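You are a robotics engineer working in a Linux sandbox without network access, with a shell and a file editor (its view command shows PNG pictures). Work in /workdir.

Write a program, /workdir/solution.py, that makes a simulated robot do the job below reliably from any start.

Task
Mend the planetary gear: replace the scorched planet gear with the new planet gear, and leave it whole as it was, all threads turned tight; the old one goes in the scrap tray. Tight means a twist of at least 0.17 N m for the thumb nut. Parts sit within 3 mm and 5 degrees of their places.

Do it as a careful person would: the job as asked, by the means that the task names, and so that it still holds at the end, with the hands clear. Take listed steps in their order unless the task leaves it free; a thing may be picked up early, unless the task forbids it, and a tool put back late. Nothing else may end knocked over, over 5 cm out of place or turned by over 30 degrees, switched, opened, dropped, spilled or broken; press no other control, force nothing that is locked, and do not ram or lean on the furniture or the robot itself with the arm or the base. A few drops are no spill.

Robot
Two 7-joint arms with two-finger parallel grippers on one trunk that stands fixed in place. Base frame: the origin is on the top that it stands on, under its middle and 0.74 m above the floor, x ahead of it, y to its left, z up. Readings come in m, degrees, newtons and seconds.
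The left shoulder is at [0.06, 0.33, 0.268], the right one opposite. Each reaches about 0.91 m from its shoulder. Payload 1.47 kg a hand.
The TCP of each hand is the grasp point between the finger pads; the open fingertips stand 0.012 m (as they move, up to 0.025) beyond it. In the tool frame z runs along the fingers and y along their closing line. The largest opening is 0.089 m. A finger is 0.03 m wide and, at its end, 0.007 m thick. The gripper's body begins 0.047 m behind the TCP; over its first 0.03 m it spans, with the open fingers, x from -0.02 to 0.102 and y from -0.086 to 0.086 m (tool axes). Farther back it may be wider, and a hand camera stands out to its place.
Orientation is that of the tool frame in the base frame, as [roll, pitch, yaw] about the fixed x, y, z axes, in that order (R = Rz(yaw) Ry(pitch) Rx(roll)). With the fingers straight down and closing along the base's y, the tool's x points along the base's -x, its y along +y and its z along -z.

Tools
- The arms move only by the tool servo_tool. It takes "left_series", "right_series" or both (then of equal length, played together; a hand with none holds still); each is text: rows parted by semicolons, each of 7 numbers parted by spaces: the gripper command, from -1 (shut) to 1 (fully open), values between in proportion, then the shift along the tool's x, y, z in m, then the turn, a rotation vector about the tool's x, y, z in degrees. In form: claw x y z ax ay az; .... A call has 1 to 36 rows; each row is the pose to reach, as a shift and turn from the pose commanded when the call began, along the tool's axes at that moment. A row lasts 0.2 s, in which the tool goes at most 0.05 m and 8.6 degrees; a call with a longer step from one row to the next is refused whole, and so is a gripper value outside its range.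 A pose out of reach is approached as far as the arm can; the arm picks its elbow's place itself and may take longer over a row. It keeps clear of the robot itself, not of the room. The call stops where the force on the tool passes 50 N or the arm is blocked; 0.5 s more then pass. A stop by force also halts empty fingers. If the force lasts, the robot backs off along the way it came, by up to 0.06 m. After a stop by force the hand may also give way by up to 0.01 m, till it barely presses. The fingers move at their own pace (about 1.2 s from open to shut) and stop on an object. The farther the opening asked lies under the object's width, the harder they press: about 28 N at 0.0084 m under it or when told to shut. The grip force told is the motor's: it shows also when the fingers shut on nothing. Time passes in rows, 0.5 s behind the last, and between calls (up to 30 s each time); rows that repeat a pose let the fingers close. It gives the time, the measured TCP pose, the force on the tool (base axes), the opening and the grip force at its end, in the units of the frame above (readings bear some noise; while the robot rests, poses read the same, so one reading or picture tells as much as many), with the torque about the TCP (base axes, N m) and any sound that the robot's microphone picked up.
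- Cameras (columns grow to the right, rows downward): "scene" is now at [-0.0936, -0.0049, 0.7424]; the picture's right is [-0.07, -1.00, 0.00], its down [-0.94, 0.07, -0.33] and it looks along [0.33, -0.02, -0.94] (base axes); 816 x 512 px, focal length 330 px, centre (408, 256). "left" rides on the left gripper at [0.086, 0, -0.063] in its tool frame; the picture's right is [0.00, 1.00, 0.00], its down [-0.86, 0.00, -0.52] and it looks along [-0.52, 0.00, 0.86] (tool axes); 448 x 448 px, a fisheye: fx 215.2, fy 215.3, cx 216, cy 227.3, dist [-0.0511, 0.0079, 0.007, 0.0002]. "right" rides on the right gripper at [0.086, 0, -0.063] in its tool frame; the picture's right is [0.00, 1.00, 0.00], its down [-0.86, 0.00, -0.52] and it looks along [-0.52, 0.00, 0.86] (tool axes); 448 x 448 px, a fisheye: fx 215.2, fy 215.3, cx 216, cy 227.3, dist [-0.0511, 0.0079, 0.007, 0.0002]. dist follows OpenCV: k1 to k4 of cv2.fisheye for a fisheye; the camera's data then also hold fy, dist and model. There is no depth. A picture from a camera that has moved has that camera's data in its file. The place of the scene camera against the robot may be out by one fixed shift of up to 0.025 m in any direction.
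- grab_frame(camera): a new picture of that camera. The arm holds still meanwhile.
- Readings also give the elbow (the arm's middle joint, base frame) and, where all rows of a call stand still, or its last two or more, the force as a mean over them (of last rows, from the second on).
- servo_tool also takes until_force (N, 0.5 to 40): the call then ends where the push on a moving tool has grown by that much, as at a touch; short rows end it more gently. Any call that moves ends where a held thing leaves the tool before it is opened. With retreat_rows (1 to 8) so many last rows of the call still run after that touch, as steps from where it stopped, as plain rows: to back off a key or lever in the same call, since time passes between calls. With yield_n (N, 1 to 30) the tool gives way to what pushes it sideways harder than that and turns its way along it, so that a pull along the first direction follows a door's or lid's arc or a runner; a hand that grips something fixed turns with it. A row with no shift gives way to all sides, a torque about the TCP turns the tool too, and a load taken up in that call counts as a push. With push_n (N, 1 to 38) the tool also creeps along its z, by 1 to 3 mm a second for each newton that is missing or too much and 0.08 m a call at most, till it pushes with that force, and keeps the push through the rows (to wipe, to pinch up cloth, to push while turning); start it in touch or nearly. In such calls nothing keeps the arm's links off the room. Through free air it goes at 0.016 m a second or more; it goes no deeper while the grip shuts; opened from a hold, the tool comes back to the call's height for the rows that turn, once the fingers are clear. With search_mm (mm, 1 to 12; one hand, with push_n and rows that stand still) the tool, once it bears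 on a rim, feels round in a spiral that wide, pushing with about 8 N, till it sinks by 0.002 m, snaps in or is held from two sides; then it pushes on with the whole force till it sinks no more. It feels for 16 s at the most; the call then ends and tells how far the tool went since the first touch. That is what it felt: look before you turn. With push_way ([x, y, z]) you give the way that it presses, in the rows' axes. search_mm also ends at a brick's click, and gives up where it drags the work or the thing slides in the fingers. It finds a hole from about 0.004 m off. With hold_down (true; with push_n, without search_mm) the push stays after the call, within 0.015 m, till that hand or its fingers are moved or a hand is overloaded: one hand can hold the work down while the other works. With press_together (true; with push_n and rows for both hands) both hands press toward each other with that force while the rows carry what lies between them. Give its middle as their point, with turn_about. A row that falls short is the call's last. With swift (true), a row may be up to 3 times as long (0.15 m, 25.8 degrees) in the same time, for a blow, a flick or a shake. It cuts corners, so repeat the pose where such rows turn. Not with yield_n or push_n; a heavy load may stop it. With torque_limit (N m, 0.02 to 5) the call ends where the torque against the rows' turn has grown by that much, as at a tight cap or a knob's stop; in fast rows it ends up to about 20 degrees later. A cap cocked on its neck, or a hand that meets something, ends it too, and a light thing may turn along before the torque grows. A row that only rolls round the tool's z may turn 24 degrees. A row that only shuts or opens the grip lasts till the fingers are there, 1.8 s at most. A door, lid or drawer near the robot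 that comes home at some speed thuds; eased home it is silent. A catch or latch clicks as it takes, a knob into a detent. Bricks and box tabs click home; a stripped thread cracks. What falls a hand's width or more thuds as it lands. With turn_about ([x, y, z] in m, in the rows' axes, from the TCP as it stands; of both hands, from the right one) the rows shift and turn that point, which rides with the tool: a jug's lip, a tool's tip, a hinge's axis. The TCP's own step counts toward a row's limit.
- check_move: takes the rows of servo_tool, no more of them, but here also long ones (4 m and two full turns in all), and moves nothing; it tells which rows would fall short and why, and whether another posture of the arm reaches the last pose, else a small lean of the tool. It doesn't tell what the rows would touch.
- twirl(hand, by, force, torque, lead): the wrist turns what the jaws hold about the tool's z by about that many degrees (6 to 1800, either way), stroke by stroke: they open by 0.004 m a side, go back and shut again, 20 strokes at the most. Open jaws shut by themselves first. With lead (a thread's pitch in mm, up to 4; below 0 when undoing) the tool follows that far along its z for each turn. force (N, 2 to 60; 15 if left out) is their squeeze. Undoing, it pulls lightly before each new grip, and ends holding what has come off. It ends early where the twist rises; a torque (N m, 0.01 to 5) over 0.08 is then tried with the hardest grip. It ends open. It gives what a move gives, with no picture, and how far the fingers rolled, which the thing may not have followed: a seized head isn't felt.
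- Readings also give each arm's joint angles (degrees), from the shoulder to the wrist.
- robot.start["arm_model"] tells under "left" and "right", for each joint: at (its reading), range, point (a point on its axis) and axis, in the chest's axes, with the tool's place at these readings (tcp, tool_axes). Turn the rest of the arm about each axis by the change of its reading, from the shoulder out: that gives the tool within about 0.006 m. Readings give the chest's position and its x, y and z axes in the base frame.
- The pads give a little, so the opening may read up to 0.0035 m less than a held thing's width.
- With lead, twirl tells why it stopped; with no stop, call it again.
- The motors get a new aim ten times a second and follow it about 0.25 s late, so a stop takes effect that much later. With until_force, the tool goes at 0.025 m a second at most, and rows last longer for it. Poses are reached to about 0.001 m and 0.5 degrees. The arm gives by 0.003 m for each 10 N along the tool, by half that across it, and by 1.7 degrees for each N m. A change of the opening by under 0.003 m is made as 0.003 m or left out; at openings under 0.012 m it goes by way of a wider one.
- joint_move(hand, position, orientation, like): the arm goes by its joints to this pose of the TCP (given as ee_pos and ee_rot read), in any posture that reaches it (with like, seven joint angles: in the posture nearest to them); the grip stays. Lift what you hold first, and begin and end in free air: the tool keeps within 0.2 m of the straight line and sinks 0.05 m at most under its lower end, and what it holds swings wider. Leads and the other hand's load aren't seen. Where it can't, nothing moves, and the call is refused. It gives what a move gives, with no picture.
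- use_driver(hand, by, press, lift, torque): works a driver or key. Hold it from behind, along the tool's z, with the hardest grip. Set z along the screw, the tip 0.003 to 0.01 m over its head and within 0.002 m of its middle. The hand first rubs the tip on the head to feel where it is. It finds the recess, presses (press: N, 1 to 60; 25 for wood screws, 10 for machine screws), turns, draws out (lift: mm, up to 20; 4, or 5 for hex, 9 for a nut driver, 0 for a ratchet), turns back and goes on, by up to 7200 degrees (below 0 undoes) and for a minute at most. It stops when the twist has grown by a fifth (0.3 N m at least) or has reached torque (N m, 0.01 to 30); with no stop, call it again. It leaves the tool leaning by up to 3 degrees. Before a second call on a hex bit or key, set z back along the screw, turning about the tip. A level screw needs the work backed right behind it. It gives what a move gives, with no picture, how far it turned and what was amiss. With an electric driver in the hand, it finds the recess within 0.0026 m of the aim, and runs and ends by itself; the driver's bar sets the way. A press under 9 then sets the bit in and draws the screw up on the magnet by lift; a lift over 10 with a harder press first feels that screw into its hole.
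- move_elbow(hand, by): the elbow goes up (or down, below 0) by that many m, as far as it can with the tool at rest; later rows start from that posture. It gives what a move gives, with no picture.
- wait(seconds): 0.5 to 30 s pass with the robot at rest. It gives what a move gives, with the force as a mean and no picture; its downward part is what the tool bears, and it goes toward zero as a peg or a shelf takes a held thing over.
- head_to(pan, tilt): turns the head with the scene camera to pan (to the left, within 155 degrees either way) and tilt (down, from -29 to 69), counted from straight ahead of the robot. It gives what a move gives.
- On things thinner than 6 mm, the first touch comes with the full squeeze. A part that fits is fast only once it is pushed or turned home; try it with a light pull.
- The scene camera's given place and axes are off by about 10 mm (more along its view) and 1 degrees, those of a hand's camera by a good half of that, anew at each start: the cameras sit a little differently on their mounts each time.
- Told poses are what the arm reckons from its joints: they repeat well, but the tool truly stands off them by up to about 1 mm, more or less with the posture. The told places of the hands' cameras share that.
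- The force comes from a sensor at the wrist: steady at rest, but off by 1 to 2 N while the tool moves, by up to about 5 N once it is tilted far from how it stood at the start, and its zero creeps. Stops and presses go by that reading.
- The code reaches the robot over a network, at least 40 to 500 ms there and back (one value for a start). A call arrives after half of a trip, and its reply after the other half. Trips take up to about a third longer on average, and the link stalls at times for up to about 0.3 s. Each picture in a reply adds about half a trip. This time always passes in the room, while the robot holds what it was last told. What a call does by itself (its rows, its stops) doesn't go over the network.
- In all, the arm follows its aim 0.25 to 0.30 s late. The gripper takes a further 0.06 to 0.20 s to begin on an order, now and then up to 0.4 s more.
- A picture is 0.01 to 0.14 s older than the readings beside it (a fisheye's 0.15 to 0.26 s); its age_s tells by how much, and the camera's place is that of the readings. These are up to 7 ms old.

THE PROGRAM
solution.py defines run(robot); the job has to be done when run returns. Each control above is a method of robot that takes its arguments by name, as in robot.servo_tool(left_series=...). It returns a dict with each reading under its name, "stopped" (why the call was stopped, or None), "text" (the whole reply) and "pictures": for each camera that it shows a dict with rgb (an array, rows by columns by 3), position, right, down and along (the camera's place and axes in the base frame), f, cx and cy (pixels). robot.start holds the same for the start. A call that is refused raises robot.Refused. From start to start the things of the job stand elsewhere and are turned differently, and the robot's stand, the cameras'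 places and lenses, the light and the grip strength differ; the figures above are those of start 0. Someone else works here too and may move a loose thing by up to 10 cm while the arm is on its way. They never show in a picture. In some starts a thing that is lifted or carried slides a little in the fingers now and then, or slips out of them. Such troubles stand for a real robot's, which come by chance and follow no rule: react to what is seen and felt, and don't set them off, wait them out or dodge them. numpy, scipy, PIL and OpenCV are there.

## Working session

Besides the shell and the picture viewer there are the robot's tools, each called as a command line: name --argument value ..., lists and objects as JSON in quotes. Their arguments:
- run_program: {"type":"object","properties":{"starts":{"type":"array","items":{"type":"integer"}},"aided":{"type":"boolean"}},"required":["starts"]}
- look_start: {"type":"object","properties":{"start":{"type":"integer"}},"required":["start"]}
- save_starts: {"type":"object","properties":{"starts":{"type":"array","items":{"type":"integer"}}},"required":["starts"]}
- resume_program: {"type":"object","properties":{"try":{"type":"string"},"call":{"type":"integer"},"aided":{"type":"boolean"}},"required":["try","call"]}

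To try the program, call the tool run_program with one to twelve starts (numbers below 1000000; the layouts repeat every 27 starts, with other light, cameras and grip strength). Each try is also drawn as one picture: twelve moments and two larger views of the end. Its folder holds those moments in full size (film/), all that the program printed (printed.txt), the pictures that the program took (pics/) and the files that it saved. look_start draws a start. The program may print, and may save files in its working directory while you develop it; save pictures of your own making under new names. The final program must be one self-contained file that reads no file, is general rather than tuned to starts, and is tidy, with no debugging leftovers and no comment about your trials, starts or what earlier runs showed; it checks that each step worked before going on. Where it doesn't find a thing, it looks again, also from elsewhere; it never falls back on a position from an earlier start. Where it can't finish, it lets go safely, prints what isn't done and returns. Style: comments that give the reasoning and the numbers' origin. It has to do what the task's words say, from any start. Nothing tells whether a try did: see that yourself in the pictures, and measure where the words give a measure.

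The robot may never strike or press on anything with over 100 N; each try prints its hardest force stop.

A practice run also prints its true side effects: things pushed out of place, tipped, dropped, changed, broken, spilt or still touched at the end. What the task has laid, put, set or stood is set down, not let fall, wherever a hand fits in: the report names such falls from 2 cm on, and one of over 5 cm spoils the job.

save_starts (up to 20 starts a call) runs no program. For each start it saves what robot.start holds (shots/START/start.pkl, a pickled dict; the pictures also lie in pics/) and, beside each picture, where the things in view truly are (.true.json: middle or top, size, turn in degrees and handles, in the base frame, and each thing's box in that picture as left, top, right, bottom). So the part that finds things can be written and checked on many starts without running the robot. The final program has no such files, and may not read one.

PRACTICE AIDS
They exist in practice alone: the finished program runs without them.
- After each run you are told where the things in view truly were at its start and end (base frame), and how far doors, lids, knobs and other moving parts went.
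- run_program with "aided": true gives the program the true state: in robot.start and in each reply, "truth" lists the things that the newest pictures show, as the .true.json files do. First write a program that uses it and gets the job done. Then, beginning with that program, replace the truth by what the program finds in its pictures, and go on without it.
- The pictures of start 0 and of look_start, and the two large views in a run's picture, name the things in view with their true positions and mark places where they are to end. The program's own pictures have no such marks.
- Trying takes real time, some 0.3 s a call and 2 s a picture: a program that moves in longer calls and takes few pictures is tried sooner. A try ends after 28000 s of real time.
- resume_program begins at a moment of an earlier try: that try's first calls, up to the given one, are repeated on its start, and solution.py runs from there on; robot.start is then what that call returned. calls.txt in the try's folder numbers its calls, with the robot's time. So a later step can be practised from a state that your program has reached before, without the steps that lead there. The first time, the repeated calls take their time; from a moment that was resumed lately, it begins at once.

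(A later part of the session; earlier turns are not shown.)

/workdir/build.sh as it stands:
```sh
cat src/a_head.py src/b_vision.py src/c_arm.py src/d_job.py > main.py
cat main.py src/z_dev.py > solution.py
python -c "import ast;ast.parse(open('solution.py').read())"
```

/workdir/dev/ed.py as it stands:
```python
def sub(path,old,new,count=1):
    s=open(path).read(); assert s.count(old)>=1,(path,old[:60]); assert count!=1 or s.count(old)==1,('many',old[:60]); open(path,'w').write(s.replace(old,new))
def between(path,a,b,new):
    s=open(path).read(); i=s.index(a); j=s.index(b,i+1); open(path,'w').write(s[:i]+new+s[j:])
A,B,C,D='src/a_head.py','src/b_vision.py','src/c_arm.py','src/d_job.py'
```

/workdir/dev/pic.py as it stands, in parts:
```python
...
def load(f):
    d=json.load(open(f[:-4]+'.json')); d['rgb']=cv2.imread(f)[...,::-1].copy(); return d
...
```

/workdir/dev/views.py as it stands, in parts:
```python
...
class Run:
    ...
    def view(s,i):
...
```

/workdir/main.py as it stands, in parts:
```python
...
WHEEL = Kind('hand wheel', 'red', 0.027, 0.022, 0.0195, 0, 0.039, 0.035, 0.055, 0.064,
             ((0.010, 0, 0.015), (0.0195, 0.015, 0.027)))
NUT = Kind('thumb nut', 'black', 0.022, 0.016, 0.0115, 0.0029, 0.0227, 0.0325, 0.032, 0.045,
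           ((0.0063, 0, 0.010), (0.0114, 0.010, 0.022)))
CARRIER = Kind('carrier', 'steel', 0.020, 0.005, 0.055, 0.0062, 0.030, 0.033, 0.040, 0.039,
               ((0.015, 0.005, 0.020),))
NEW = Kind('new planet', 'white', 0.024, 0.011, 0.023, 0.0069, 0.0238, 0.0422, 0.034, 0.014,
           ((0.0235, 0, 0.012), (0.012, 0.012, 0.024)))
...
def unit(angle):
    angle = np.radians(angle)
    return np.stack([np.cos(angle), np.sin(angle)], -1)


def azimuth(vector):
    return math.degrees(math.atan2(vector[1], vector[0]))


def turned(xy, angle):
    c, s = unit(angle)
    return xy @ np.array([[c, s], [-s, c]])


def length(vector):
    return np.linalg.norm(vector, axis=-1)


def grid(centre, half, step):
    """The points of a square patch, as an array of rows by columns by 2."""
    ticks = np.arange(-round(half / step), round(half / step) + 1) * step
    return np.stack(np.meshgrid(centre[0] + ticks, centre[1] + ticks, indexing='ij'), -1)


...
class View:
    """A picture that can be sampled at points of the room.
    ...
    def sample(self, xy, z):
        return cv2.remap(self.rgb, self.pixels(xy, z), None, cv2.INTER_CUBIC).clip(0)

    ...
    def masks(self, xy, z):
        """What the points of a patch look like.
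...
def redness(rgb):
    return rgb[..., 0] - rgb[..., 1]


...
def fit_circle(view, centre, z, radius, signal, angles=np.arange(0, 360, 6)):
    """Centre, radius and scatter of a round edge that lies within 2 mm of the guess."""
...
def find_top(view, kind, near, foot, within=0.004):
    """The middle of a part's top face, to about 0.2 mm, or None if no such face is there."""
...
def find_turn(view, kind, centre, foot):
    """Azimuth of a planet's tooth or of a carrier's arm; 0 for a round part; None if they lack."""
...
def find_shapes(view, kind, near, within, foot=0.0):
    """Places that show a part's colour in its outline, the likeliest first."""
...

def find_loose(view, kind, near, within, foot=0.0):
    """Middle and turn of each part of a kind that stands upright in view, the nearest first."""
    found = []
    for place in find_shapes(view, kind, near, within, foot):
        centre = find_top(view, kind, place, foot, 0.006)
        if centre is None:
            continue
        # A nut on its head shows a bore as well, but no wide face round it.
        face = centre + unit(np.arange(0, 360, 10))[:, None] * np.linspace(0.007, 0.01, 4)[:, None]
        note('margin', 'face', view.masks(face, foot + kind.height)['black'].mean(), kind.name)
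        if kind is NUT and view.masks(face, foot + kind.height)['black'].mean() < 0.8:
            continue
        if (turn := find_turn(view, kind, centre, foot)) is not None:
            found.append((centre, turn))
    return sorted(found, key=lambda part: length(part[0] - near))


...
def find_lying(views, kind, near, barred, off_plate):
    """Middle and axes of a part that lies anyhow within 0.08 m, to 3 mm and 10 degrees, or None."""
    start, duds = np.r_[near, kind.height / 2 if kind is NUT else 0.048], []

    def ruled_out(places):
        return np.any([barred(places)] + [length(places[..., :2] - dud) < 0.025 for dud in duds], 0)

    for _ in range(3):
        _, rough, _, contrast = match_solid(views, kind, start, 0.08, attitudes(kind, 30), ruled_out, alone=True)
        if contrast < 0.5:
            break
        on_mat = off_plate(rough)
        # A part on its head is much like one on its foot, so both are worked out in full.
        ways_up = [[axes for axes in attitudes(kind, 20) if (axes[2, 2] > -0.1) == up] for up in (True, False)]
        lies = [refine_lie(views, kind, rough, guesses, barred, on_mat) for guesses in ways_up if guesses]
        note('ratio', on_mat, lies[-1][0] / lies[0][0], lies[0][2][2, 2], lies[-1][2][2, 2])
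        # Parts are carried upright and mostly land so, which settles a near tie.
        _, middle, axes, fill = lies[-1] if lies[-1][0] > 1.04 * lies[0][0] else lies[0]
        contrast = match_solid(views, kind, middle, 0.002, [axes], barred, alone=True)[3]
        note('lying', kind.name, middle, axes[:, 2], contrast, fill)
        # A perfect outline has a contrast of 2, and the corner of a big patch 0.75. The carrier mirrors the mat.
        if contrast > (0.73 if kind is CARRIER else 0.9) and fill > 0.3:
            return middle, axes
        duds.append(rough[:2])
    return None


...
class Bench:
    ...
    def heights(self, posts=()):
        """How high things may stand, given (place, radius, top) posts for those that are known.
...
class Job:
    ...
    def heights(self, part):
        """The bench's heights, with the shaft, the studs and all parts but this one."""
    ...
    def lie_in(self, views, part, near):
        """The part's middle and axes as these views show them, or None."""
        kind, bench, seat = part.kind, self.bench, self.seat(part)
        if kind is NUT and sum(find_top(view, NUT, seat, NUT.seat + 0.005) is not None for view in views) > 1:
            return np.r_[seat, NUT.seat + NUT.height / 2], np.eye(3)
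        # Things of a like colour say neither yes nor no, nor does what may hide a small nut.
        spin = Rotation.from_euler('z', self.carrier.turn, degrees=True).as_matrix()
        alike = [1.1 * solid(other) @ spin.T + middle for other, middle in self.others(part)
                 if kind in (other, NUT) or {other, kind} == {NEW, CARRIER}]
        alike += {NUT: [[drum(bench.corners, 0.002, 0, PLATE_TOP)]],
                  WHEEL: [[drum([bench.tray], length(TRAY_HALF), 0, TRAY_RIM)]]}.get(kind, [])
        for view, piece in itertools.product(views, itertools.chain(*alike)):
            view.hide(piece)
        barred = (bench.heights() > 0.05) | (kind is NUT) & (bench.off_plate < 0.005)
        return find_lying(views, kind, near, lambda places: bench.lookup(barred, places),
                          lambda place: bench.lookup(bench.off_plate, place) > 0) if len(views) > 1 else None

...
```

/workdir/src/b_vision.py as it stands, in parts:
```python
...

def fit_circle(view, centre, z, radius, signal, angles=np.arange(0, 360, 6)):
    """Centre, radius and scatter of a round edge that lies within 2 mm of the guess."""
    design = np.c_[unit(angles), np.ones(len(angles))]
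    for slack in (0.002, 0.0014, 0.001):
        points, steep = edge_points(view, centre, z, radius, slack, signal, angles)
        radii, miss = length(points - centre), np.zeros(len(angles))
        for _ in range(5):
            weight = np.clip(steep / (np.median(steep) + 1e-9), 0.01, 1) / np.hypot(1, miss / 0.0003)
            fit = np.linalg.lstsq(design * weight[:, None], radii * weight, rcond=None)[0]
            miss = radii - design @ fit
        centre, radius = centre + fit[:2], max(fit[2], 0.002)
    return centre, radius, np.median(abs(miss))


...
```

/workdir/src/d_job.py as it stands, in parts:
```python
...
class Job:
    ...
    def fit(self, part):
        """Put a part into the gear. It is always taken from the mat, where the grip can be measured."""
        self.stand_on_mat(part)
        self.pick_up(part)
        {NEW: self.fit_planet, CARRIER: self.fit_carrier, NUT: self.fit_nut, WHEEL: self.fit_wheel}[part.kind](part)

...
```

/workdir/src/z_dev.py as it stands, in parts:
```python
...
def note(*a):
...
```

```bash
cd /workdir && cp main.py /tmp/main_old.py && python - <<'E'
import sys; sys.path.insert(0,'dev')
from ed import *
between(B,"        # Only the rim's far half stands against the background","    return centre if fits else None","""        # The wheel's outline is the top of its wall on the far side and the bottom on the near side,
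        # save where the hub peeps out. It takes both, as the red tray may lie behind one of them.
        sides = np.arange(-152, 153, 4)
        angles, z = azimuth(near - view.place[:2]) + sides, z - np.where(abs(sides) < 90, 0.0008, 0.0128)
        guesses = grid(near, within, 0.001).reshape(-1, 1, 2)
        inner, outer = (redness(view.sample(guesses + unit(angles) * (kind.radius + k), z)) for k in (-0.001, 0.001))
        score = (inner - outer).mean(1)
        note('margin', 'rim', float(score.max()))
        if score.max() < 12:  # grey levels; the outline gives 25 to 75
            return None
        centre, radius, scatter = fit_circle(view, guesses[score.argmax(), 0], z[:, None], kind.radius, redness, angles)
        note('margin', 'circle', 1000 * (radius - kind.radius), 1000 * scatter, kind.name)
        fits = abs(radius - kind.radius) < 0.0015 and scatter < 0.0006
""")
E
sh build.sh; cat > /tmp/w3.py <<'E'
import sys,pickle; sys.path[:0]=['/workdir','/workdir/dev','/tmp']
import main as M, main_old as O; from main import *
N=[]; M.note=lambda *a:N.append(a); O.note=lambda *a:None
np.set_printoptions(linewidth=200,suppress=True,precision=2)
W=pickle.load(open('/tmp/wheels.pkl','rb')); R={}; prev=None; last=None
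for w in W:
    v=View(w['pic'],w['mount'],w['mat']); at=w['at']; who=w['who']; N.clear()
    if who in('take_off','sits'): near,foot=w['centre'],.064
    elif who=='pick_up': near,foot=at[:2],0; hang=at[2]
    elif who=='hover': near,foot=at[:2],at[2]-hang
    else:
        sh=find_shapes(v,WHEEL,at[:2],.13); N.clear()
        if not sh: continue
        near,foot=min(sh,key=lambda p:length(p-at[:2])),0
    c=find_top(v,WHEEL,near,foot,.006 if foot==0 else .004); o=O.find_top(v,O.WHEEL,near,foot,.006 if foot==0 else .004)
    if c is None: print('MISS',w['run'],w['p'],who,N,o); continue
    ref={'take_off':near,'sits':near,'pick_up':last,'hover':None}.get(who,last if who=='stand_over' and last is not None and length(last-c)<.005 else None)
    e=turned(c-ref,-at[3]) if ref is not None else turned(c-at[:2],-at[3])-prev if who=='hover' else np.array([np.nan]*2)
    if who=='pick_up': prev=turned(c-at[:2],-at[3])
    if who in('stand_over','park'): last=c
    R.setdefault(who,[]).append([*(1000*e),N[0][2],N[1][2],N[1][3]])
    if who=='hover' and length(e)>.0008: print('slid',w['run'],w['p'],1000*e)
for k,r in R.items():
    r=np.array(r); print(k,len(r),'x,y,score,dr,scatter'); print('  min',np.nanmin(r,0),'med',np.nanmedian(r,0),'max',np.nanmax(r,0),'sd',np.nanstd(r,0))
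E
python /tmp/w3.py 2>&1 | grep -v Warn
```

```text
  r=np.array(r); print(k,len(r),'x,y,score,dr,scatter'); print('  min',np.nanmin(r,0),'med',np.nanmedian(r,0),'max',np.nanmax(r,0),'sd',np.nanstd(r,0))
  var = nanvar(a, axis=axis, dtype=dtype, out=out, ddof=ddof,
MISS 041_start103 72 hover [('margin', 'rim', 18.73169708251953), ('margin', 'circle', np.float64(-0.31754530710708173), np.float64(0.6721232665465627), 'hand wheel')] None
MISS 041_start103 78 hover [('margin', 'rim', 17.91750717163086), ('margin', 'circle', np.float64(-0.7351276458055084), np.float64(0.6936435280321812), 'hand wheel')] None
MISS 041_start103 84 hover [('margin', 'rim', 17.573644638061523), ('margin', 'circle', np.float64(-0.6910758276629271), np.float64(0.722456072874543), 'hand wheel')] None
MISS 041_start103 96 hover [('margin', 'rim', 17.26268768310547), ('margin', 'circle', np.float64(-0.7200869253528274), np.float64(0.7553664372387352), 'hand wheel')] None
MISS 041_start103 102 hover [('margin', 'rim', 18.710491180419922), ('margin', 'circle', np.float64(-0.7001142486888212), np.float64(0.7387873313309916), 'hand wheel')] None
slid 041_start103 114 [0.85 0.02]
slid 041_start103 120 [1.43 0.54]
MISS 041_start103 126 hover [('margin', 'rim', 15.469003677368164), ('margin', 'circle', np.float64(-0.45892353724389867), np.float64(0.6443820258169135), 'hand wheel')] None
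MISS 041_start103 132 hover [('margin', 'rim', 13.223602294921875), ('margin', 'circle', np.float64(-0.5682533419183073), np.float64(0.6188782300240552), 'hand wheel')] None
slid 041_start81 62 [-1.56 -0.36]
slid 039_start76 59 [-1.34  0.26]
take_off 30 x,y,score,dr,scatter
  min [-0.84 -0.96 26.53 -0.31  0.2 ] med [-0.06 -0.04 36.37 -0.1   0.3 ] max [ 0.66  0.66 51.97  0.1   0.39] sd [0.42 0.38 5.17 0.1  0.05]
park 44 x,y,score,dr,scatter
  min [  nan   nan 38.33 -0.2   0.07] med [  nan   nan 58.02 -0.05  0.11] max [  nan   nan 80.71  0.1   0.19] sd [ nan  nan 8.88 0.07 0.02]
stand_over 86 x,y,score,dr,scatter
  min [-0.72 -1.19 41.33 -0.22  0.06] med [ 0.06  0.02 58.12 -0.08  0.13] max [ 1.09  1.39 96.77  0.16  0.23] sd [ 0.28  0.34 10.11  0.08  0.03]
pick_up 43 x,y,score,dr,scatter
  min [-1.21 -0.94 22.98 -0.24  0.23] med [-0.43 -0.   32.28 -0.03  0.32] max [ 0.13  0.95 52.69  0.29  0.55] sd [0.34 0.45 5.99 0.13 0.07]
hover 36 x,y,score,dr,scatter
  min [-1.56 -0.44 14.48 -0.6   0.26] med [-0.01 -0.07 34.55 -0.    0.33] max [ 1.43  0.54 57.24  0.78  0.59] sd [0.52 0.22 9.1  0.26 0.1 ]
sits 29 x,y,score,dr,scatter
  min [-0.3  -0.3  36.86 -0.28  0.08] med [ 0.33  0.11 52.19 -0.06  0.17] max [ 0.87  0.39 69.86  0.22  0.29] sd [0.31 0.2  7.7  0.09 0.05]
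```

```bash
cd /workdir && python - <<'E'
import sys; sys.path.insert(0,'dev')
from ed import *
between(B,"        score = (inner - outer).mean(1)\n","        note('margin', 'circle', 1000 * (radius - kind.radius)","""        best = (inner - outer).clip(0).mean(1).argmax()
        clear = (inner - outer)[best] > 12  # grey levels; the outline gives 25 to 75
        note('margin', 'rim', clear.mean())
        if clear.mean() < 0.4:
            return None
        centre, radius, scatter = fit_circle(view, guesses[best, 0], z[clear, None], kind.radius, redness, angles[clear])
""")
E
sh build.sh; python /tmp/w3.py 2>&1 | grep -v "Warn\|nanvar\|r=np"; cat >> /tmp/w3.py <<'E'
print(np.array(R['hover'][:13]))
E
python /tmp/w3.py 2>&1 | tail -13
```

```text
slid 041_start103 78 [ 1.62 -0.45]
slid 041_start103 84 [ 1.67 -0.3 ]
slid 041_start103 96 [ 2.28 -0.12]
slid 041_start103 102 [ 1.9 -0.5]
MISS 041_start103 114 hover [('margin', 'rim', np.float64(0.5454545454545454)), ('margin', 'circle', np.float64(-2.565033523883348), np.float64(0.4578747838467501), 'hand wheel')] None
slid 041_start103 120 [1.16 0.36]
MISS 041_start103 132 hover [('margin', 'rim', np.float64(0.45454545454545453)), ('margin', 'circle', np.float64(-2.4334036776015555), np.float64(0.4792219964993988), 'hand wheel')] None
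slid 041_start81 62 [-1.86 -0.42]
slid 039_start76 59 [-1.32  0.25]
take_off 30 x,y,score,dr,scatter
  min [-0.85 -0.98  0.84 -0.31  0.2 ] med [-0.05 -0.04  0.97 -0.09  0.28] max [0.66 0.67 1.   0.1  0.4 ] sd [0.42 0.38 0.04 0.1  0.05]
park 44 x,y,score,dr,scatter
  min [  nan   nan  1.   -0.2   0.07] med [  nan   nan  1.   -0.05  0.11] max [ nan  nan 1.   0.1  0.19] sd [ nan  nan 0.   0.07 0.02]
stand_over 86 x,y,score,dr,scatter
  min [-0.72 -1.19  1.   -0.22  0.06] med [ 0.06  0.02  1.   -0.08  0.13] max [1.09 1.39 1.   0.16 0.23] sd [0.28 0.34 0.   0.08 0.03]
pick_up 43 x,y,score,dr,scatter
  min [-1.2  -0.92  0.71 -0.33  0.21] med [-0.4   0.02  0.91 -0.01  0.29] max [0.16 0.95 1.   0.33 0.46] sd [0.34 0.44 0.09 0.14 0.06]
hover 41 x,y,score,dr,scatter
  min [-1.86 -0.54  0.44 -1.16  0.17] med [ 0.03 -0.11  0.91 -0.08  0.3 ] max [2.28 0.36 1.   0.78 0.5 ] sd [0.75 0.23 0.17 0.38 0.07]
sits 29 x,y,score,dr,scatter
  min [-0.3  -0.3   0.99 -0.28  0.08] med [ 0.33  0.11  1.   -0.06  0.17] max [0.87 0.39 1.   0.22 0.29] sd [0.31 0.2  0.   0.09 0.05]
[[ 0.33 -0.21  0.6  -0.44  0.33]
 [ 1.62 -0.45  0.64 -1.16  0.41]
 [ 1.67 -0.3   0.62 -0.93  0.36]
 [ 0.64 -0.19  0.57 -0.46  0.32]
 [ 2.28 -0.12  0.58 -0.93  0.23]
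 [ 1.9  -0.5   0.62 -1.08  0.38]
 [ 0.65 -0.11  0.55 -0.35  0.17]
 [ 1.16  0.36  0.44 -0.37  0.19]
 [ 0.64 -0.17  0.48 -0.43  0.23]
 [ 0.39  0.05  0.47 -0.22  0.21]
 [ 0.3   0.09  0.86  0.22  0.23]
 [-0.18 -0.06  0.87 -0.12  0.28]
 [-0.33 -0.12  0.91  0.07  0.27]]
```

```bash
cd /workdir && python - <<'E'
import sys; sys.path.insert(0,'dev')
from ed import *
sub(B,"""def fit_circle(view, centre, z, radius, signal, angles=np.arange(0, 360, 6)):
    \"\"\"Centre, radius and scatter of a round edge that lies within 2 mm of the guess.\"\"\"
    design = np.c_[unit(angles), np.ones(len(angles))]
""","""def fit_circle(view, centre, z, radius, signal, angles=np.arange(0, 360, 6), any_size=True):
    \"\"\"Centre, radius and scatter of a round edge that lies within 2 mm of the guess.\"\"\"
    design = np.c_[unit(angles), np.full(len(angles), any_size)]
""")
sub(B,"radii, miss = length(points - centre), np.zeros(len(angles))","beyond, miss = length(points - centre) - radius, np.zeros(len(angles))")
sub(B,"""design * weight[:, None], radii * weight, rcond=None)[0]
            miss = radii - design @ fit
        centre, radius = centre + fit[:2], max(fit[2], 0.002)""","""design * weight[:, None], beyond * weight, rcond=None)[0]
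            miss = beyond - design @ fit
        centre, radius = centre + fit[:2], max(radius + fit[2], 0.002)""")
between(B,"        centre, radius, scatter = fit_circle(view, guesses[best, 0]","    return centre if fits else None","""        centre, _, scatter = fit_circle(view, guesses[best, 0], z[clear, None], kind.radius, redness, angles[clear],
                                        any_size=False)
        note('margin', 'circle', 0, 1000 * scatter, kind.name)
        fits = scatter < 0.0008  # its flutes alone make up to half of that
""")
E
sh build.sh; python /tmp/w3.py 2>&1 | grep -v "Warn\|nanvar\|r=np"; for d in runs/038* runs/039* runs/041*; do grep -c "probe hand wheel" $d/log.txt; done | tr '\n' ' '
```

```text
slid 041_start103 96 [0.76 0.35]
slid 041_start81 62 [-2.43 -0.43]
slid 041_start81 68 [ 0.85 -0.1 ]
slid 039_start76 59 [-1.84  0.13]
take_off 30 x,y,score,dr,scatter
  min [-0.85 -0.98  0.84  0.    0.2 ] med [-0.07 -0.03  0.97  0.    0.29] max [0.59 0.58 1.   0.   0.42] sd [0.4  0.37 0.04 0.   0.06]
park 44 x,y,score,dr,scatter
  min [ nan  nan 1.   0.   0.08] med [ nan  nan 1.   0.   0.13] max [ nan  nan 1.   0.   0.24] sd [ nan  nan 0.   0.   0.03]
stand_over 86 x,y,score,dr,scatter
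  min [-0.73 -1.18  1.    0.    0.09] med [ 0.05 -0.    1.    0.    0.15] max [1.42 1.51 1.   0.   0.23] sd [0.3  0.35 0.   0.   0.03]
pick_up 43 x,y,score,dr,scatter
  min [-1.31 -0.99  0.71  0.    0.17] med [-0.5   0.02  0.91  0.    0.3 ] max [0.09 0.96 1.   0.   0.49] sd [0.33 0.45 0.09 0.   0.07]
hover 43 x,y,score,dr,scatter
  min [-2.43 -0.61  0.44  0.    0.15] med [ 0.07 -0.06  0.91  0.    0.33] max [0.85 0.43 1.   0.   0.56] sd [0.56 0.22 0.19 0.   0.08]
sits 29 x,y,score,dr,scatter
  min [-0.32 -0.31  0.99  0.    0.11] med [0.39 0.12 1.   0.   0.19] max [0.85 0.39 1.   0.   0.34] sd [0.3  0.2  0.   0.   0.06]
[[-0.18 -0.04  0.6   0.    0.21]
 [ 0.19  0.07  0.64  0.    0.4 ]
 [ 0.55 -0.17  0.62  0.    0.39]
 [ 0.1  -0.04  0.57  0.    0.31]
 [ 0.76  0.35  0.58  0.    0.42]
 [ 0.66 -0.18  0.62  0.    0.47]
 [ 0.22 -0.23  0.55  0.    0.28]
 [ 0.33 -0.1   0.55  0.    0.24]
 [ 0.65  0.32  0.44  0.    0.15]
 [ 0.17 -0.21  0.48  0.    0.19]
 [ 0.06 -0.61  0.45  0.    0.31]
 [ 0.1   0.03  0.47  0.    0.23]
 [ 0.09  0.09  0.86  0.    0.32]]
1 1 1 1 1 1 1 1 1 1 1 1 1 1 1 1 1 1 1 1 1 1 1 1 1 6 0 1 1 13 
```

```bash
cd /workdir && grep -h "probe hand wheel\|hover hand" runs/041_start79/log.txt runs/041_start97/log.txt | cut -c1-110; cat > /tmp/w4.py <<'E'
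import sys,pickle; sys.path[:0]=['/workdir','/workdir/dev','/tmp']
import main as M, main_old as O; from main import *
N=[]; M.note=lambda *a:N.append(a); O.note=lambda *a:None
W=pickle.load(open('/tmp/wheels.pkl','rb')); rows=[]
for w in W:
    if w['who'] not in('stand_over','park'): continue
    v=View(w['pic'],w['mount'],w['mat']); at=w['at']
    for p in find_shapes(v,WHEEL,at[:2],.35):
        if length(p-at[:2])<.03: continue
        N.clear(); c=find_top(v,WHEEL,p,0,.006); o=O.find_top(v,O.WHEEL,p,0,.006)
        rows.append((round(float(N[0][2]),2),round(float(N[1][3]),2) if len(N)>1 else None,c is not None,o is not None,round(float(length(p-at[:2])),2)))
print(len(rows),sorted(rows,reverse=True,key=lambda r:r[0]))
E
python /tmp/w4.py
```

```text
1117s c528 p60 hover hand wheel [-0.0015 -0.0000] [-0.0018 -0.0000] 0.0819
1122s c530 p60 probe hand wheel [0.0000 0.0000] foot 0.0738 F [-1.4 0.0000 -0.4000]
1126s c533 p60 probe hand wheel [0.0000 0.0000] foot 0.0738 F [-1.5 0.0000 -1.0]
1131s c536 p60 probe hand wheel [0.0007 0.0000] foot 0.0747 F [-1.3 0.2000 -0.60]
1138s c540 p60 probe hand wheel [0.0004 0.0006] foot 0.0740 F [-1.3 0.0000 -0.4000]
1144s c544 p60 probe hand wheel [-0.0003 0.0006] foot 0.0736 F [-1.1 0.3000 -0.80]
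1151s c548 p60 probe hand wheel [-0.0007 0.0000] foot 0.0692 F [-1.2 0.1000 -1.1]
1050s c534 p60 hover hand wheel [-0.0019 0.0004] [-0.0016 0.0002] 0.0819
1055s c537 p60 probe hand wheel [0.0000 0.0000] foot 0.0738 F [-0.1000 0.80 -0.1000]
1062s c542 p60 probe hand wheel [0.0000 0.0000] foot 0.0743 F [-0.3000 1.1 -0.4000]
1068s c546 p60 probe hand wheel [0.0007 0.0000] foot 0.0744 F [-0.1000 0.90 -0.1000]
1073s c550 p60 probe hand wheel [0.0004 0.0006] foot 0.0739 F [-0.3000 0.80 -0.1000]
1082s c556 p60 probe hand wheel [-0.0003 0.0006] foot 0.0736 F [0.0000 0.90 0.2000]
1091s c562 p60 probe hand wheel [-0.0007 0.0000] foot 0.0737 F [-0.1000 1.0 -0.1000]
1095s c565 p60 probe hand wheel [-0.0004 -0.0006] foot 0.0742 F [-0.3000 0.60 0.1000]
1104s c571 p60 probe hand wheel [0.0004 -0.0006] foot 0.0744 F [-0.3000 0.80 0.0000]
1108s c574 p60 probe hand wheel [0.0014 0.0000] foot 0.0754 F [0.1000 0.3000 0.1000]
1114s c578 p60 probe hand wheel [0.0012 0.0007] foot 0.0742 F [-0.3000 0.80 0.1000]
1118s c581 p60 probe hand wheel [0.0007 0.0012] foot 0.0740 F [-0.3000 0.60 -0.3000]
1122s c584 p60 probe hand wheel [0.0000 0.0014] foot 0.0733 F [-0.50 0.80 -0.90]
1126s c587 p60 probe hand wheel [-0.0007 0.0012] foot 0.0693 F [0.0000 0.70 -0.60]
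196 [(0.65, 0.72, True, False, 0.32), (0.57, 0.67, True, False, 0.14), (0.57, 0.64, True, False, 0.14), (0.56, 0.72, True, False, 0.14), (0.55, 0.68, True, False, 0.14), (0.55, 0.9, False, False, 0.14), (0.55, 0.67, True, False, 0.14), (0.55, 0.6, True, False, 0.2), (0.55, 0.69, True, False, 0.25), (0.53, 0.68, True, False, 0.13), (0.53, 0.76, True, False, 0.21), (0.53, 0.97, False, False, 0.21), (0.53, 0.79, True, False, 0.15), (0.53, 0.58, True, False, 0.21), (0.53, 0.58, True, True, 0.34), (0.52, 0.52, True, False, 0.12), (0.52, 0.82, False, False, 0.2), (0.52, 0.65, True, False, 0.11), (0.52, 0.7, True, False, 0.19), (0.52, 0.65, True, False, 0.19), (0.52, 0.68, True, False, 0.14), (0.51, 0.63, True, False, 0.13), (0.49, 0.52, True, False, 0.12), (0.49, 0.68, True, False, 0.2), (0.49, 0.49, True, False, 0.12), (0.49, 0.52, True, False, 0.33), (0.49, 0.58, True, False, 0.18), (0.48, 0.43, True, False, 0.13), (0.47, 0.69, True, False, 0.13), (0.47, 0.54, True, False, 0.18), (0.47, 0.63, True, False, 0.34), (0.45, 0.57, True, False, 0.27), (0.44, 0.55, True, False, 0.18), (0.44, 0.43, True, True, 0.12), (0.44, 0.41, True, False, 0.15), (0.44, 0.2, True, False, 0.12), (0.44, 0.35, True, False, 0.07), (0.43, 0.37, True, False, 0.07), (0.43, 0.41, True, False, 0.18), (0.43, 0.51, True, False, 0.19), (0.42, 0.61, True, False, 0.16), (0.42, 0.48, True, False, 0.09), (0.4, 0.45, True, False, 0.12), (0.4, 0.59, True, False, 0.12), (0.4, 0.67, True, False, 0.17), (0.4, 0.34, True, True, 0.13), (0.4, 0.63, True, False, 0.09), (0.4, 0.72, True, False, 0.28), (0.39, None, False, False, 0.09), (0.39, None, False, False, 0.2), (0.39, None, False, False, 0.14), (0.39, None, False, False, 0.2), (0.39, None, False, False, 0.06), (0.38, None, False, False, 0.13), (0.38, None, False, False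, 0.25), (0.38, None, False, False, 0.09), (0.38, None, False, False, 0.26), (0.36, None, False, False, 0.11), (0.36, None, False, False, 0.11), (0.36, None, False, False, 0.12), (0.36, None, False, False, 0.26), (0.36, None, False, False, 0.16), (0.36, None, False, False, 0.26), (0.35, None, False, False, 0.09), (0.35, None, False, False, 0.12), (0.35, None, False, False, 0.16), (0.35, None, False, False, 0.11), (0.35, None, False, True, 0.09), (0.35, None, False, False, 0.15), (0.35, None, False, False, 0.19), (0.35, None, False, False, 0.26), (0.35, None, False, False, 0.26), (0.34, None, False, False, 0.2), (0.34, None, False, False, 0.06), (0.34, None, False, False, 0.15), (0.34, None, False, False, 0.1), (0.34, None, False, False, 0.13), (0.34, None, False, False, 0.15), (0.34, None, False, False, 0.3), (0.34, None, False, False, 0.26), (0.32, None, False, False, 0.07), (0.32, None, False, False, 0.11), (0.32, None, False, False, 0.11), (0.32, None, False, False, 0.08), (0.32, None, False, False, 0.26), (0.31, None, False, False, 0.15), (0.31, None, False, False, 0.11), (0.31, None, False, True, 0.06), (0.31, None, False, False, 0.13), (0.31, None, False, False, 0.08), (0.31, None, False, False, 0.07), (0.31, None, False, False, 0.22), (0.31, None, False, False, 0.35), (0.3, None, False, False, 0.07), (0.3, None, False, False, 0.13), (0.3, None, False, False, 0.1), (0.3, None, False, False, 0.12), (0.3, None, False, False, 0.27), (0.3, None, False, False, 0.22), (0.3, None, False, True, 0.34), (0.3, None, False, False, 0.19), (0.29, None, False, False, 0.06), (0.29, None, False, False, 0.16), (0.29, None, False, False, 0.07), (0.29, None, False, False, 0.31), (0.27, None, False, False, 0.07), (0.27, None, False, False, 0.13), (0.27, None, False, False, 0.17), (0.27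, None, False, False, 0.11), (0.27, None, False, False, 0.22), (0.27, None, False, False, 0.33), (0.27, None, False, False, 0.34), (0.27, None, False, False, 0.08), (0.27, None, False, False, 0.35), (0.27, None, False, False, 0.33), (0.27, None, False, False, 0.11), (0.26, None, False, False, 0.16), (0.26, None, False, False, 0.19), (0.26, None, False, False, 0.08), (0.26, None, False, False, 0.22), (0.26, None, False, False, 0.25), (0.25, None, False, False, 0.07), (0.25, None, False, False, 0.21), (0.25, None, False, False, 0.14), (0.23, None, False, False, 0.1), (0.23, None, False, False, 0.1), (0.23, None, False, False, 0.23), (0.23, None, False, False, 0.21), (0.23, None, False, False, 0.22), (0.23, None, False, False, 0.22), (0.23, None, False, False, 0.33), (0.22, None, False, False, 0.16), (0.22, None, False, False, 0.15), (0.22, None, False, False, 0.16), (0.22, None, False, False, 0.07), (0.22, None, False, False, 0.21), (0.22, None, False, False, 0.23), (0.22, None, False, False, 0.29), (0.22, None, False, False, 0.09), (0.21, None, False, False, 0.17), (0.21, None, False, False, 0.16), (0.21, None, False, False, 0.17), (0.21, None, False, False, 0.21), (0.21, None, False, False, 0.21), (0.21, None, False, False, 0.22), (0.21, None, False, False, 0.23), (0.21, None, False, False, 0.21), (0.21, None, False, False, 0.21), (0.21, None, False, False, 0.21), (0.21, None, False, False, 0.34), (0.21, None, False, False, 0.21), (0.21, None, False, False, 0.21), (0.21, None, False, False, 0.21), (0.21, None, False, False, 0.21), (0.21, None, False, False, 0.21), (0.21, None, False, False, 0.19), (0.21, None, False, False, 0.2), (0.21, None, False, False, 0.19), (0.21, None, False, False, 0.21), (0.21, None, False, False, 0.21), (0.21, None, False, False, 0.21), (0.21,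 None, False, False, 0.22), (0.21, None, False, False, 0.21), (0.19, None, False, False, 0.08), (0.19, None, False, False, 0.23), (0.19, None, False, False, 0.09), (0.18, None, False, False, 0.1), (0.18, None, False, False, 0.28), (0.18, None, False, False, 0.22), (0.17, None, False, False, 0.17), (0.17, None, False, False, 0.16), (0.17, None, False, False, 0.18), (0.17, None, False, False, 0.18), (0.17, None, False, False, 0.1), (0.17, None, False, False, 0.22), (0.17, None, False, False, 0.23), (0.16, None, False, False, 0.15), (0.16, None, False, False, 0.16), (0.16, None, False, False, 0.21), (0.16, None, False, False, 0.34), (0.14, None, False, False, 0.13), (0.14, None, False, False, 0.22), (0.14, None, False, False, 0.22), (0.14, None, False, False, 0.34), (0.13, None, False, False, 0.17), (0.13, None, False, False, 0.22), (0.12, None, False, False, 0.23), (0.12, None, False, False, 0.22), (0.12, None, False, False, 0.26), (0.1, None, False, False, 0.27), (0.05, None, False, False, 0.28), (0.05, None, False, False, 0.26), (0.03, None, False, False, 0.18), (0.0, None, False, False, 0.17), (0.0, None, False, False, 0.17), (0.0, None, False, False, 0.2)]
```

```bash
cd /workdir && cat > /tmp/w5.py <<'E'
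import sys,pickle; sys.path[:0]=['/workdir','/workdir/dev','/tmp']
import main as M; from main import *
M.note=lambda *a:None
W=pickle.load(open('/tmp/wheels.pkl','rb')); T=[];F=[]
for w in W:
    if w['who'] not in('stand_over','park'): continue
    v=View(w['pic'],w['mount'],w['mat']); at=w['at']
    for p in find_shapes(v,WHEEL,at[:2],.35):
        c=find_top(v,WHEEL,p,0,.006)
        if c is None: continue
        band=c+unit(np.arange(0,360,10))[:,None]*np.linspace(.026,.034,4)[:,None]
        (T if length(p-at[:2])<.03 else F).append(v.masks(band,.022)['red'].mean())
print(len(T),np.sort(T)[-10:].round(2),len(F),np.sort(F).round(2))
E
python /tmp/w5.py
```

```text
130 [0.   0.   0.   0.   0.   0.   0.   0.   0.03 0.03] 45 [0.24 0.34 0.34 0.34 0.35 0.35 0.35 0.36 0.37 0.37 0.38 0.38 0.38 0.38
 0.38 0.39 0.39 0.4  0.4  0.4  0.4  0.4  0.4  0.4  0.41 0.41 0.42 0.42
 0.42 0.42 0.42 0.43 0.43 0.43 0.44 0.44 0.44 0.45 0.47 0.48 0.49 0.49
 0.49 0.51 0.53]
```

```bash
cd /workdir && python - <<'E'
import sys; sys.path.insert(0,'dev')
from ed import *
sub(B,"if clear.mean() < 0.4:","if clear.mean() < 0.3:")
between(B,"        # A nut on its head shows a bore as well","        if (turn := find_turn(view, kind, centre, foot))","""        # A nut on its head shows a bore as well, but no wide face round it.
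        if kind is NUT and ring_share(view, 'black', centre, foot + kind.height, (0.007, 0.01)) < 0.8:
            continue
        # A corner of the tray looks round as well, but has red on a quarter of its sides or more.
        if kind is WHEEL and ring_share(view, 'red', centre, foot + kind.waist, (0.026, 0.034)) > 0.18:
            continue
""")
sub(B,"def find_loose(view,","""def ring_share(view, colour, centre, z, radii):
    xy = centre + unit(np.arange(0, 360, 10))[:, None] * np.linspace(*radii, 4)[:, None]
    return view.masks(xy, z)[colour].mean()


def find_loose(view,""")
sub(B,"""        if contrast > (0.73 if kind is CARRIER else 0.9) and fill > 0.3:""","""        # Down in the gear a planet is shaded, and only a quarter more of it looks white than not.
        if contrast > (0.73 if kind is CARRIER else 0.9) and fill > (0.1 if kind is NEW else 0.3):""")
sub(D,"barred = (bench.heights() > 0.05) | (kind is NUT)","barred = (bench.heights() > 0.05) | (bench.leaflet > 0) | (kind is NUT)")
E
sh build.sh; awk 'length>120' main.py | cut -c1-60; python /tmp/w3.py 2>&1 | grep "MISS\|slid"; sed -n '/^def find_top/,/^def find_turn/p' main.py; cat dev/stress.sh dev/toss.sh; sed -n 1,60p dev/stress.py
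```

```text
slid 041_start103 96 [0.76 0.35]
slid 041_start81 62 [-2.43 -0.43]
slid 041_start81 68 [ 0.85 -0.1 ]
slid 039_start76 59 [-1.84  0.13]
def find_top(view, kind, near, foot, within=0.004):
    """The middle of a part's top face, to about 0.2 mm, or None if no such face is there."""
    z = foot + kind.height
    if kind.bore:
        step = 0.0004
        xy = grid(near, within + kind.bore + 0.004, step)
        kernel = stencil(length(grid((0, 0), kind.bore + 0.003, step)) - kind.bore, (0.0005, 0.003))
        score = correlate(-np.log(view.sample(xy, z).mean(-1) + 8), kernel)
        score[length(xy - near) > within] = 0
        note('margin', 'bore', score.max(), kind.name)
        if score.max() < 0.12:  # even a nut's bore is darker than its face by more than that share
            return None
        centre, radius, scatter = fit_circle(view, xy.reshape(-1, 2)[score.argmax()], z, kind.bore, darkness)
        note('margin', 'circle', 1000 * (radius - kind.bore), 1000 * scatter, kind.name)
        fits = -0.0006 < radius - kind.bore < 0.001 and scatter < 0.0003  # blur widens a dark spot
    else:
        # The wheel's outline is the top of its wall on the far side and the bottom on the near side,
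        # save where the hub peeps out. It takes both, as the red tray may lie behind one of them.
        sides = np.arange(-152, 153, 4)
        angles, z = azimuth(near - view.place[:2]) + sides, z - np.where(abs(sides) < 90, 0.0008, 0.0128)
        guesses = grid(near, within, 0.001).reshape(-1, 1, 2)
        inner, outer = (redness(view.sample(guesses + unit(angles) * (kind.radius + k), z)) for k in (-0.001, 0.001))
        best = (inner - outer).clip(0).mean(1).argmax()
        clear = (inner - outer)[best] > 12  # grey levels; the outline gives 25 to 75
        note('margin', 'rim', clear.mean())
        if clear.mean() < 0.3:
            return None
        centre, _, scatter = fit_circle(view, guesses[best, 0], z[clear, None], kind.radius, redness, angles[clear],
                                        any_size=False)
        note('margin', 'circle', 0, 1000 * scatter, kind.name)
        fits = scatter < 0.0008  # its flutes alone make up to half of that
    return centre if fits else None


def find_turn(view, kind, centre, foot):
#!/bin/sh
sh build.sh; (cat main.py; echo; echo "import pickle"; echo "$1"; sed '/^def run(robot)/,$d' dev/toss.py; cat dev/stress.py src/z_dev.py) > solution.py; python -c "import ast;ast.parse(open('solution.py').read())"
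#!/bin/sh
sh build.sh; (cat main.py; echo; echo "import pickle"; echo "$1"; cat dev/toss.py src/z_dev.py) > solution.py; python -c "import ast;ast.parse(open('solution.py').read())"


# dev only: drop the planet and the carrier again and again on their way to the gear
_follow, _spots = Arm.follow, Job.free_spots
_J = {'armed': False, 'scatter': False}
def _new_follow(self, path, opening=None):
    job, rng = _J.get('job'), _J.get('rng')
    if _J['armed'] == 'now' and job.hold is not None and len(path) > 4:
        _J['armed'] = False
        k = int(rng.integers(1, len(path)))
        first, path = max(k - 8, 0), path + [path[-1]] * 3
        _follow(self, path[:first], opening)
        wide = float(self.read('finger_gap')) + 0.006
        note('INJECT', job.hold.part.kind.name, k, len(path) - 3, path[k])
        self.play([(SHUT, at) for at in path[first:k]] + [(wide, at) for at in path[k:k + 3]] + [(wide, path[k + 2])])
        self.fingers(SHUT)
        return _follow(self, path[k + 2:], opening)
    return _follow(self, path, opening)
Arm.follow = _new_follow
def _new_spots(self, part):
    if _J['scatter'] and part.kind is NEW:
        xy = self.bench.xy
        ok = ((self.room(part) > 0.04) & (length(xy - self.arm.centre) < 0.23) & (length(xy) > 0.125) & (xy[..., 0] > 0.04)
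              & np.all([length(xy - arm.base) > 0.2 for arm in self.arms], 0))
        for _ in range(6):
            if ok.any():
                yield xy[ok][_J['rng'].integers(ok.sum())]
    yield from _spots(self, part)
Job.free_spots = _new_spots


def run(robot):
    job = _J['job'] = Job(robot)
    _J['rng'] = np.random.default_rng(SEED + int(abs(robot.start['pictures']['scene']['position'][0]) * 1e7) % 100000)
    job.survey()
    for part in (job.wheel, *job.nuts, job.carrier):
        job.persist(job.stand_on_mat, part)
    job.persist(job.scrap, job.old)

    def carry(part):
        job.stand_on_mat(part)
        if _J['armed']:
            job.pick_up(part)
            _J['armed'] = 'now'
            try:
                job.hover(job.like_yaws(part.stud, 180) if part.kind is NEW else job.like_yaws(job.nuts[0].stud - job.hold.turn, 120))
            finally:
                _J['armed'] = bool(_J['armed'])
            raise Trouble('not dropped')

    try:
        for part, count in ((job.new, N1), (job.carrier, N2)):
            for _ in range(count):
                _J['armed'] = _J['scatter'] = True
                t0 = _STATE['t']
                job.persist(carry, part)
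                note('RIGHTED', _STATE['t'] - t0, _truth(job, part))
            _J['scatter'] = False
            job.persist(job.fit, part)
    except Exception as e:
```

```bash
cd /workdir && python - <<'E'
import sys; sys.path.insert(0,'dev')
from ed import *
sub(B,"# Down in the gear a planet is shaded, and only a quarter more of it looks white than not.","# A planet down in the gear is shaded, which leaves it a fill of some 0.25.")
E
sh build.sh; mkdir -p old/src_v7; cp src/* old/src_v7/
```

```text
(no output)
```

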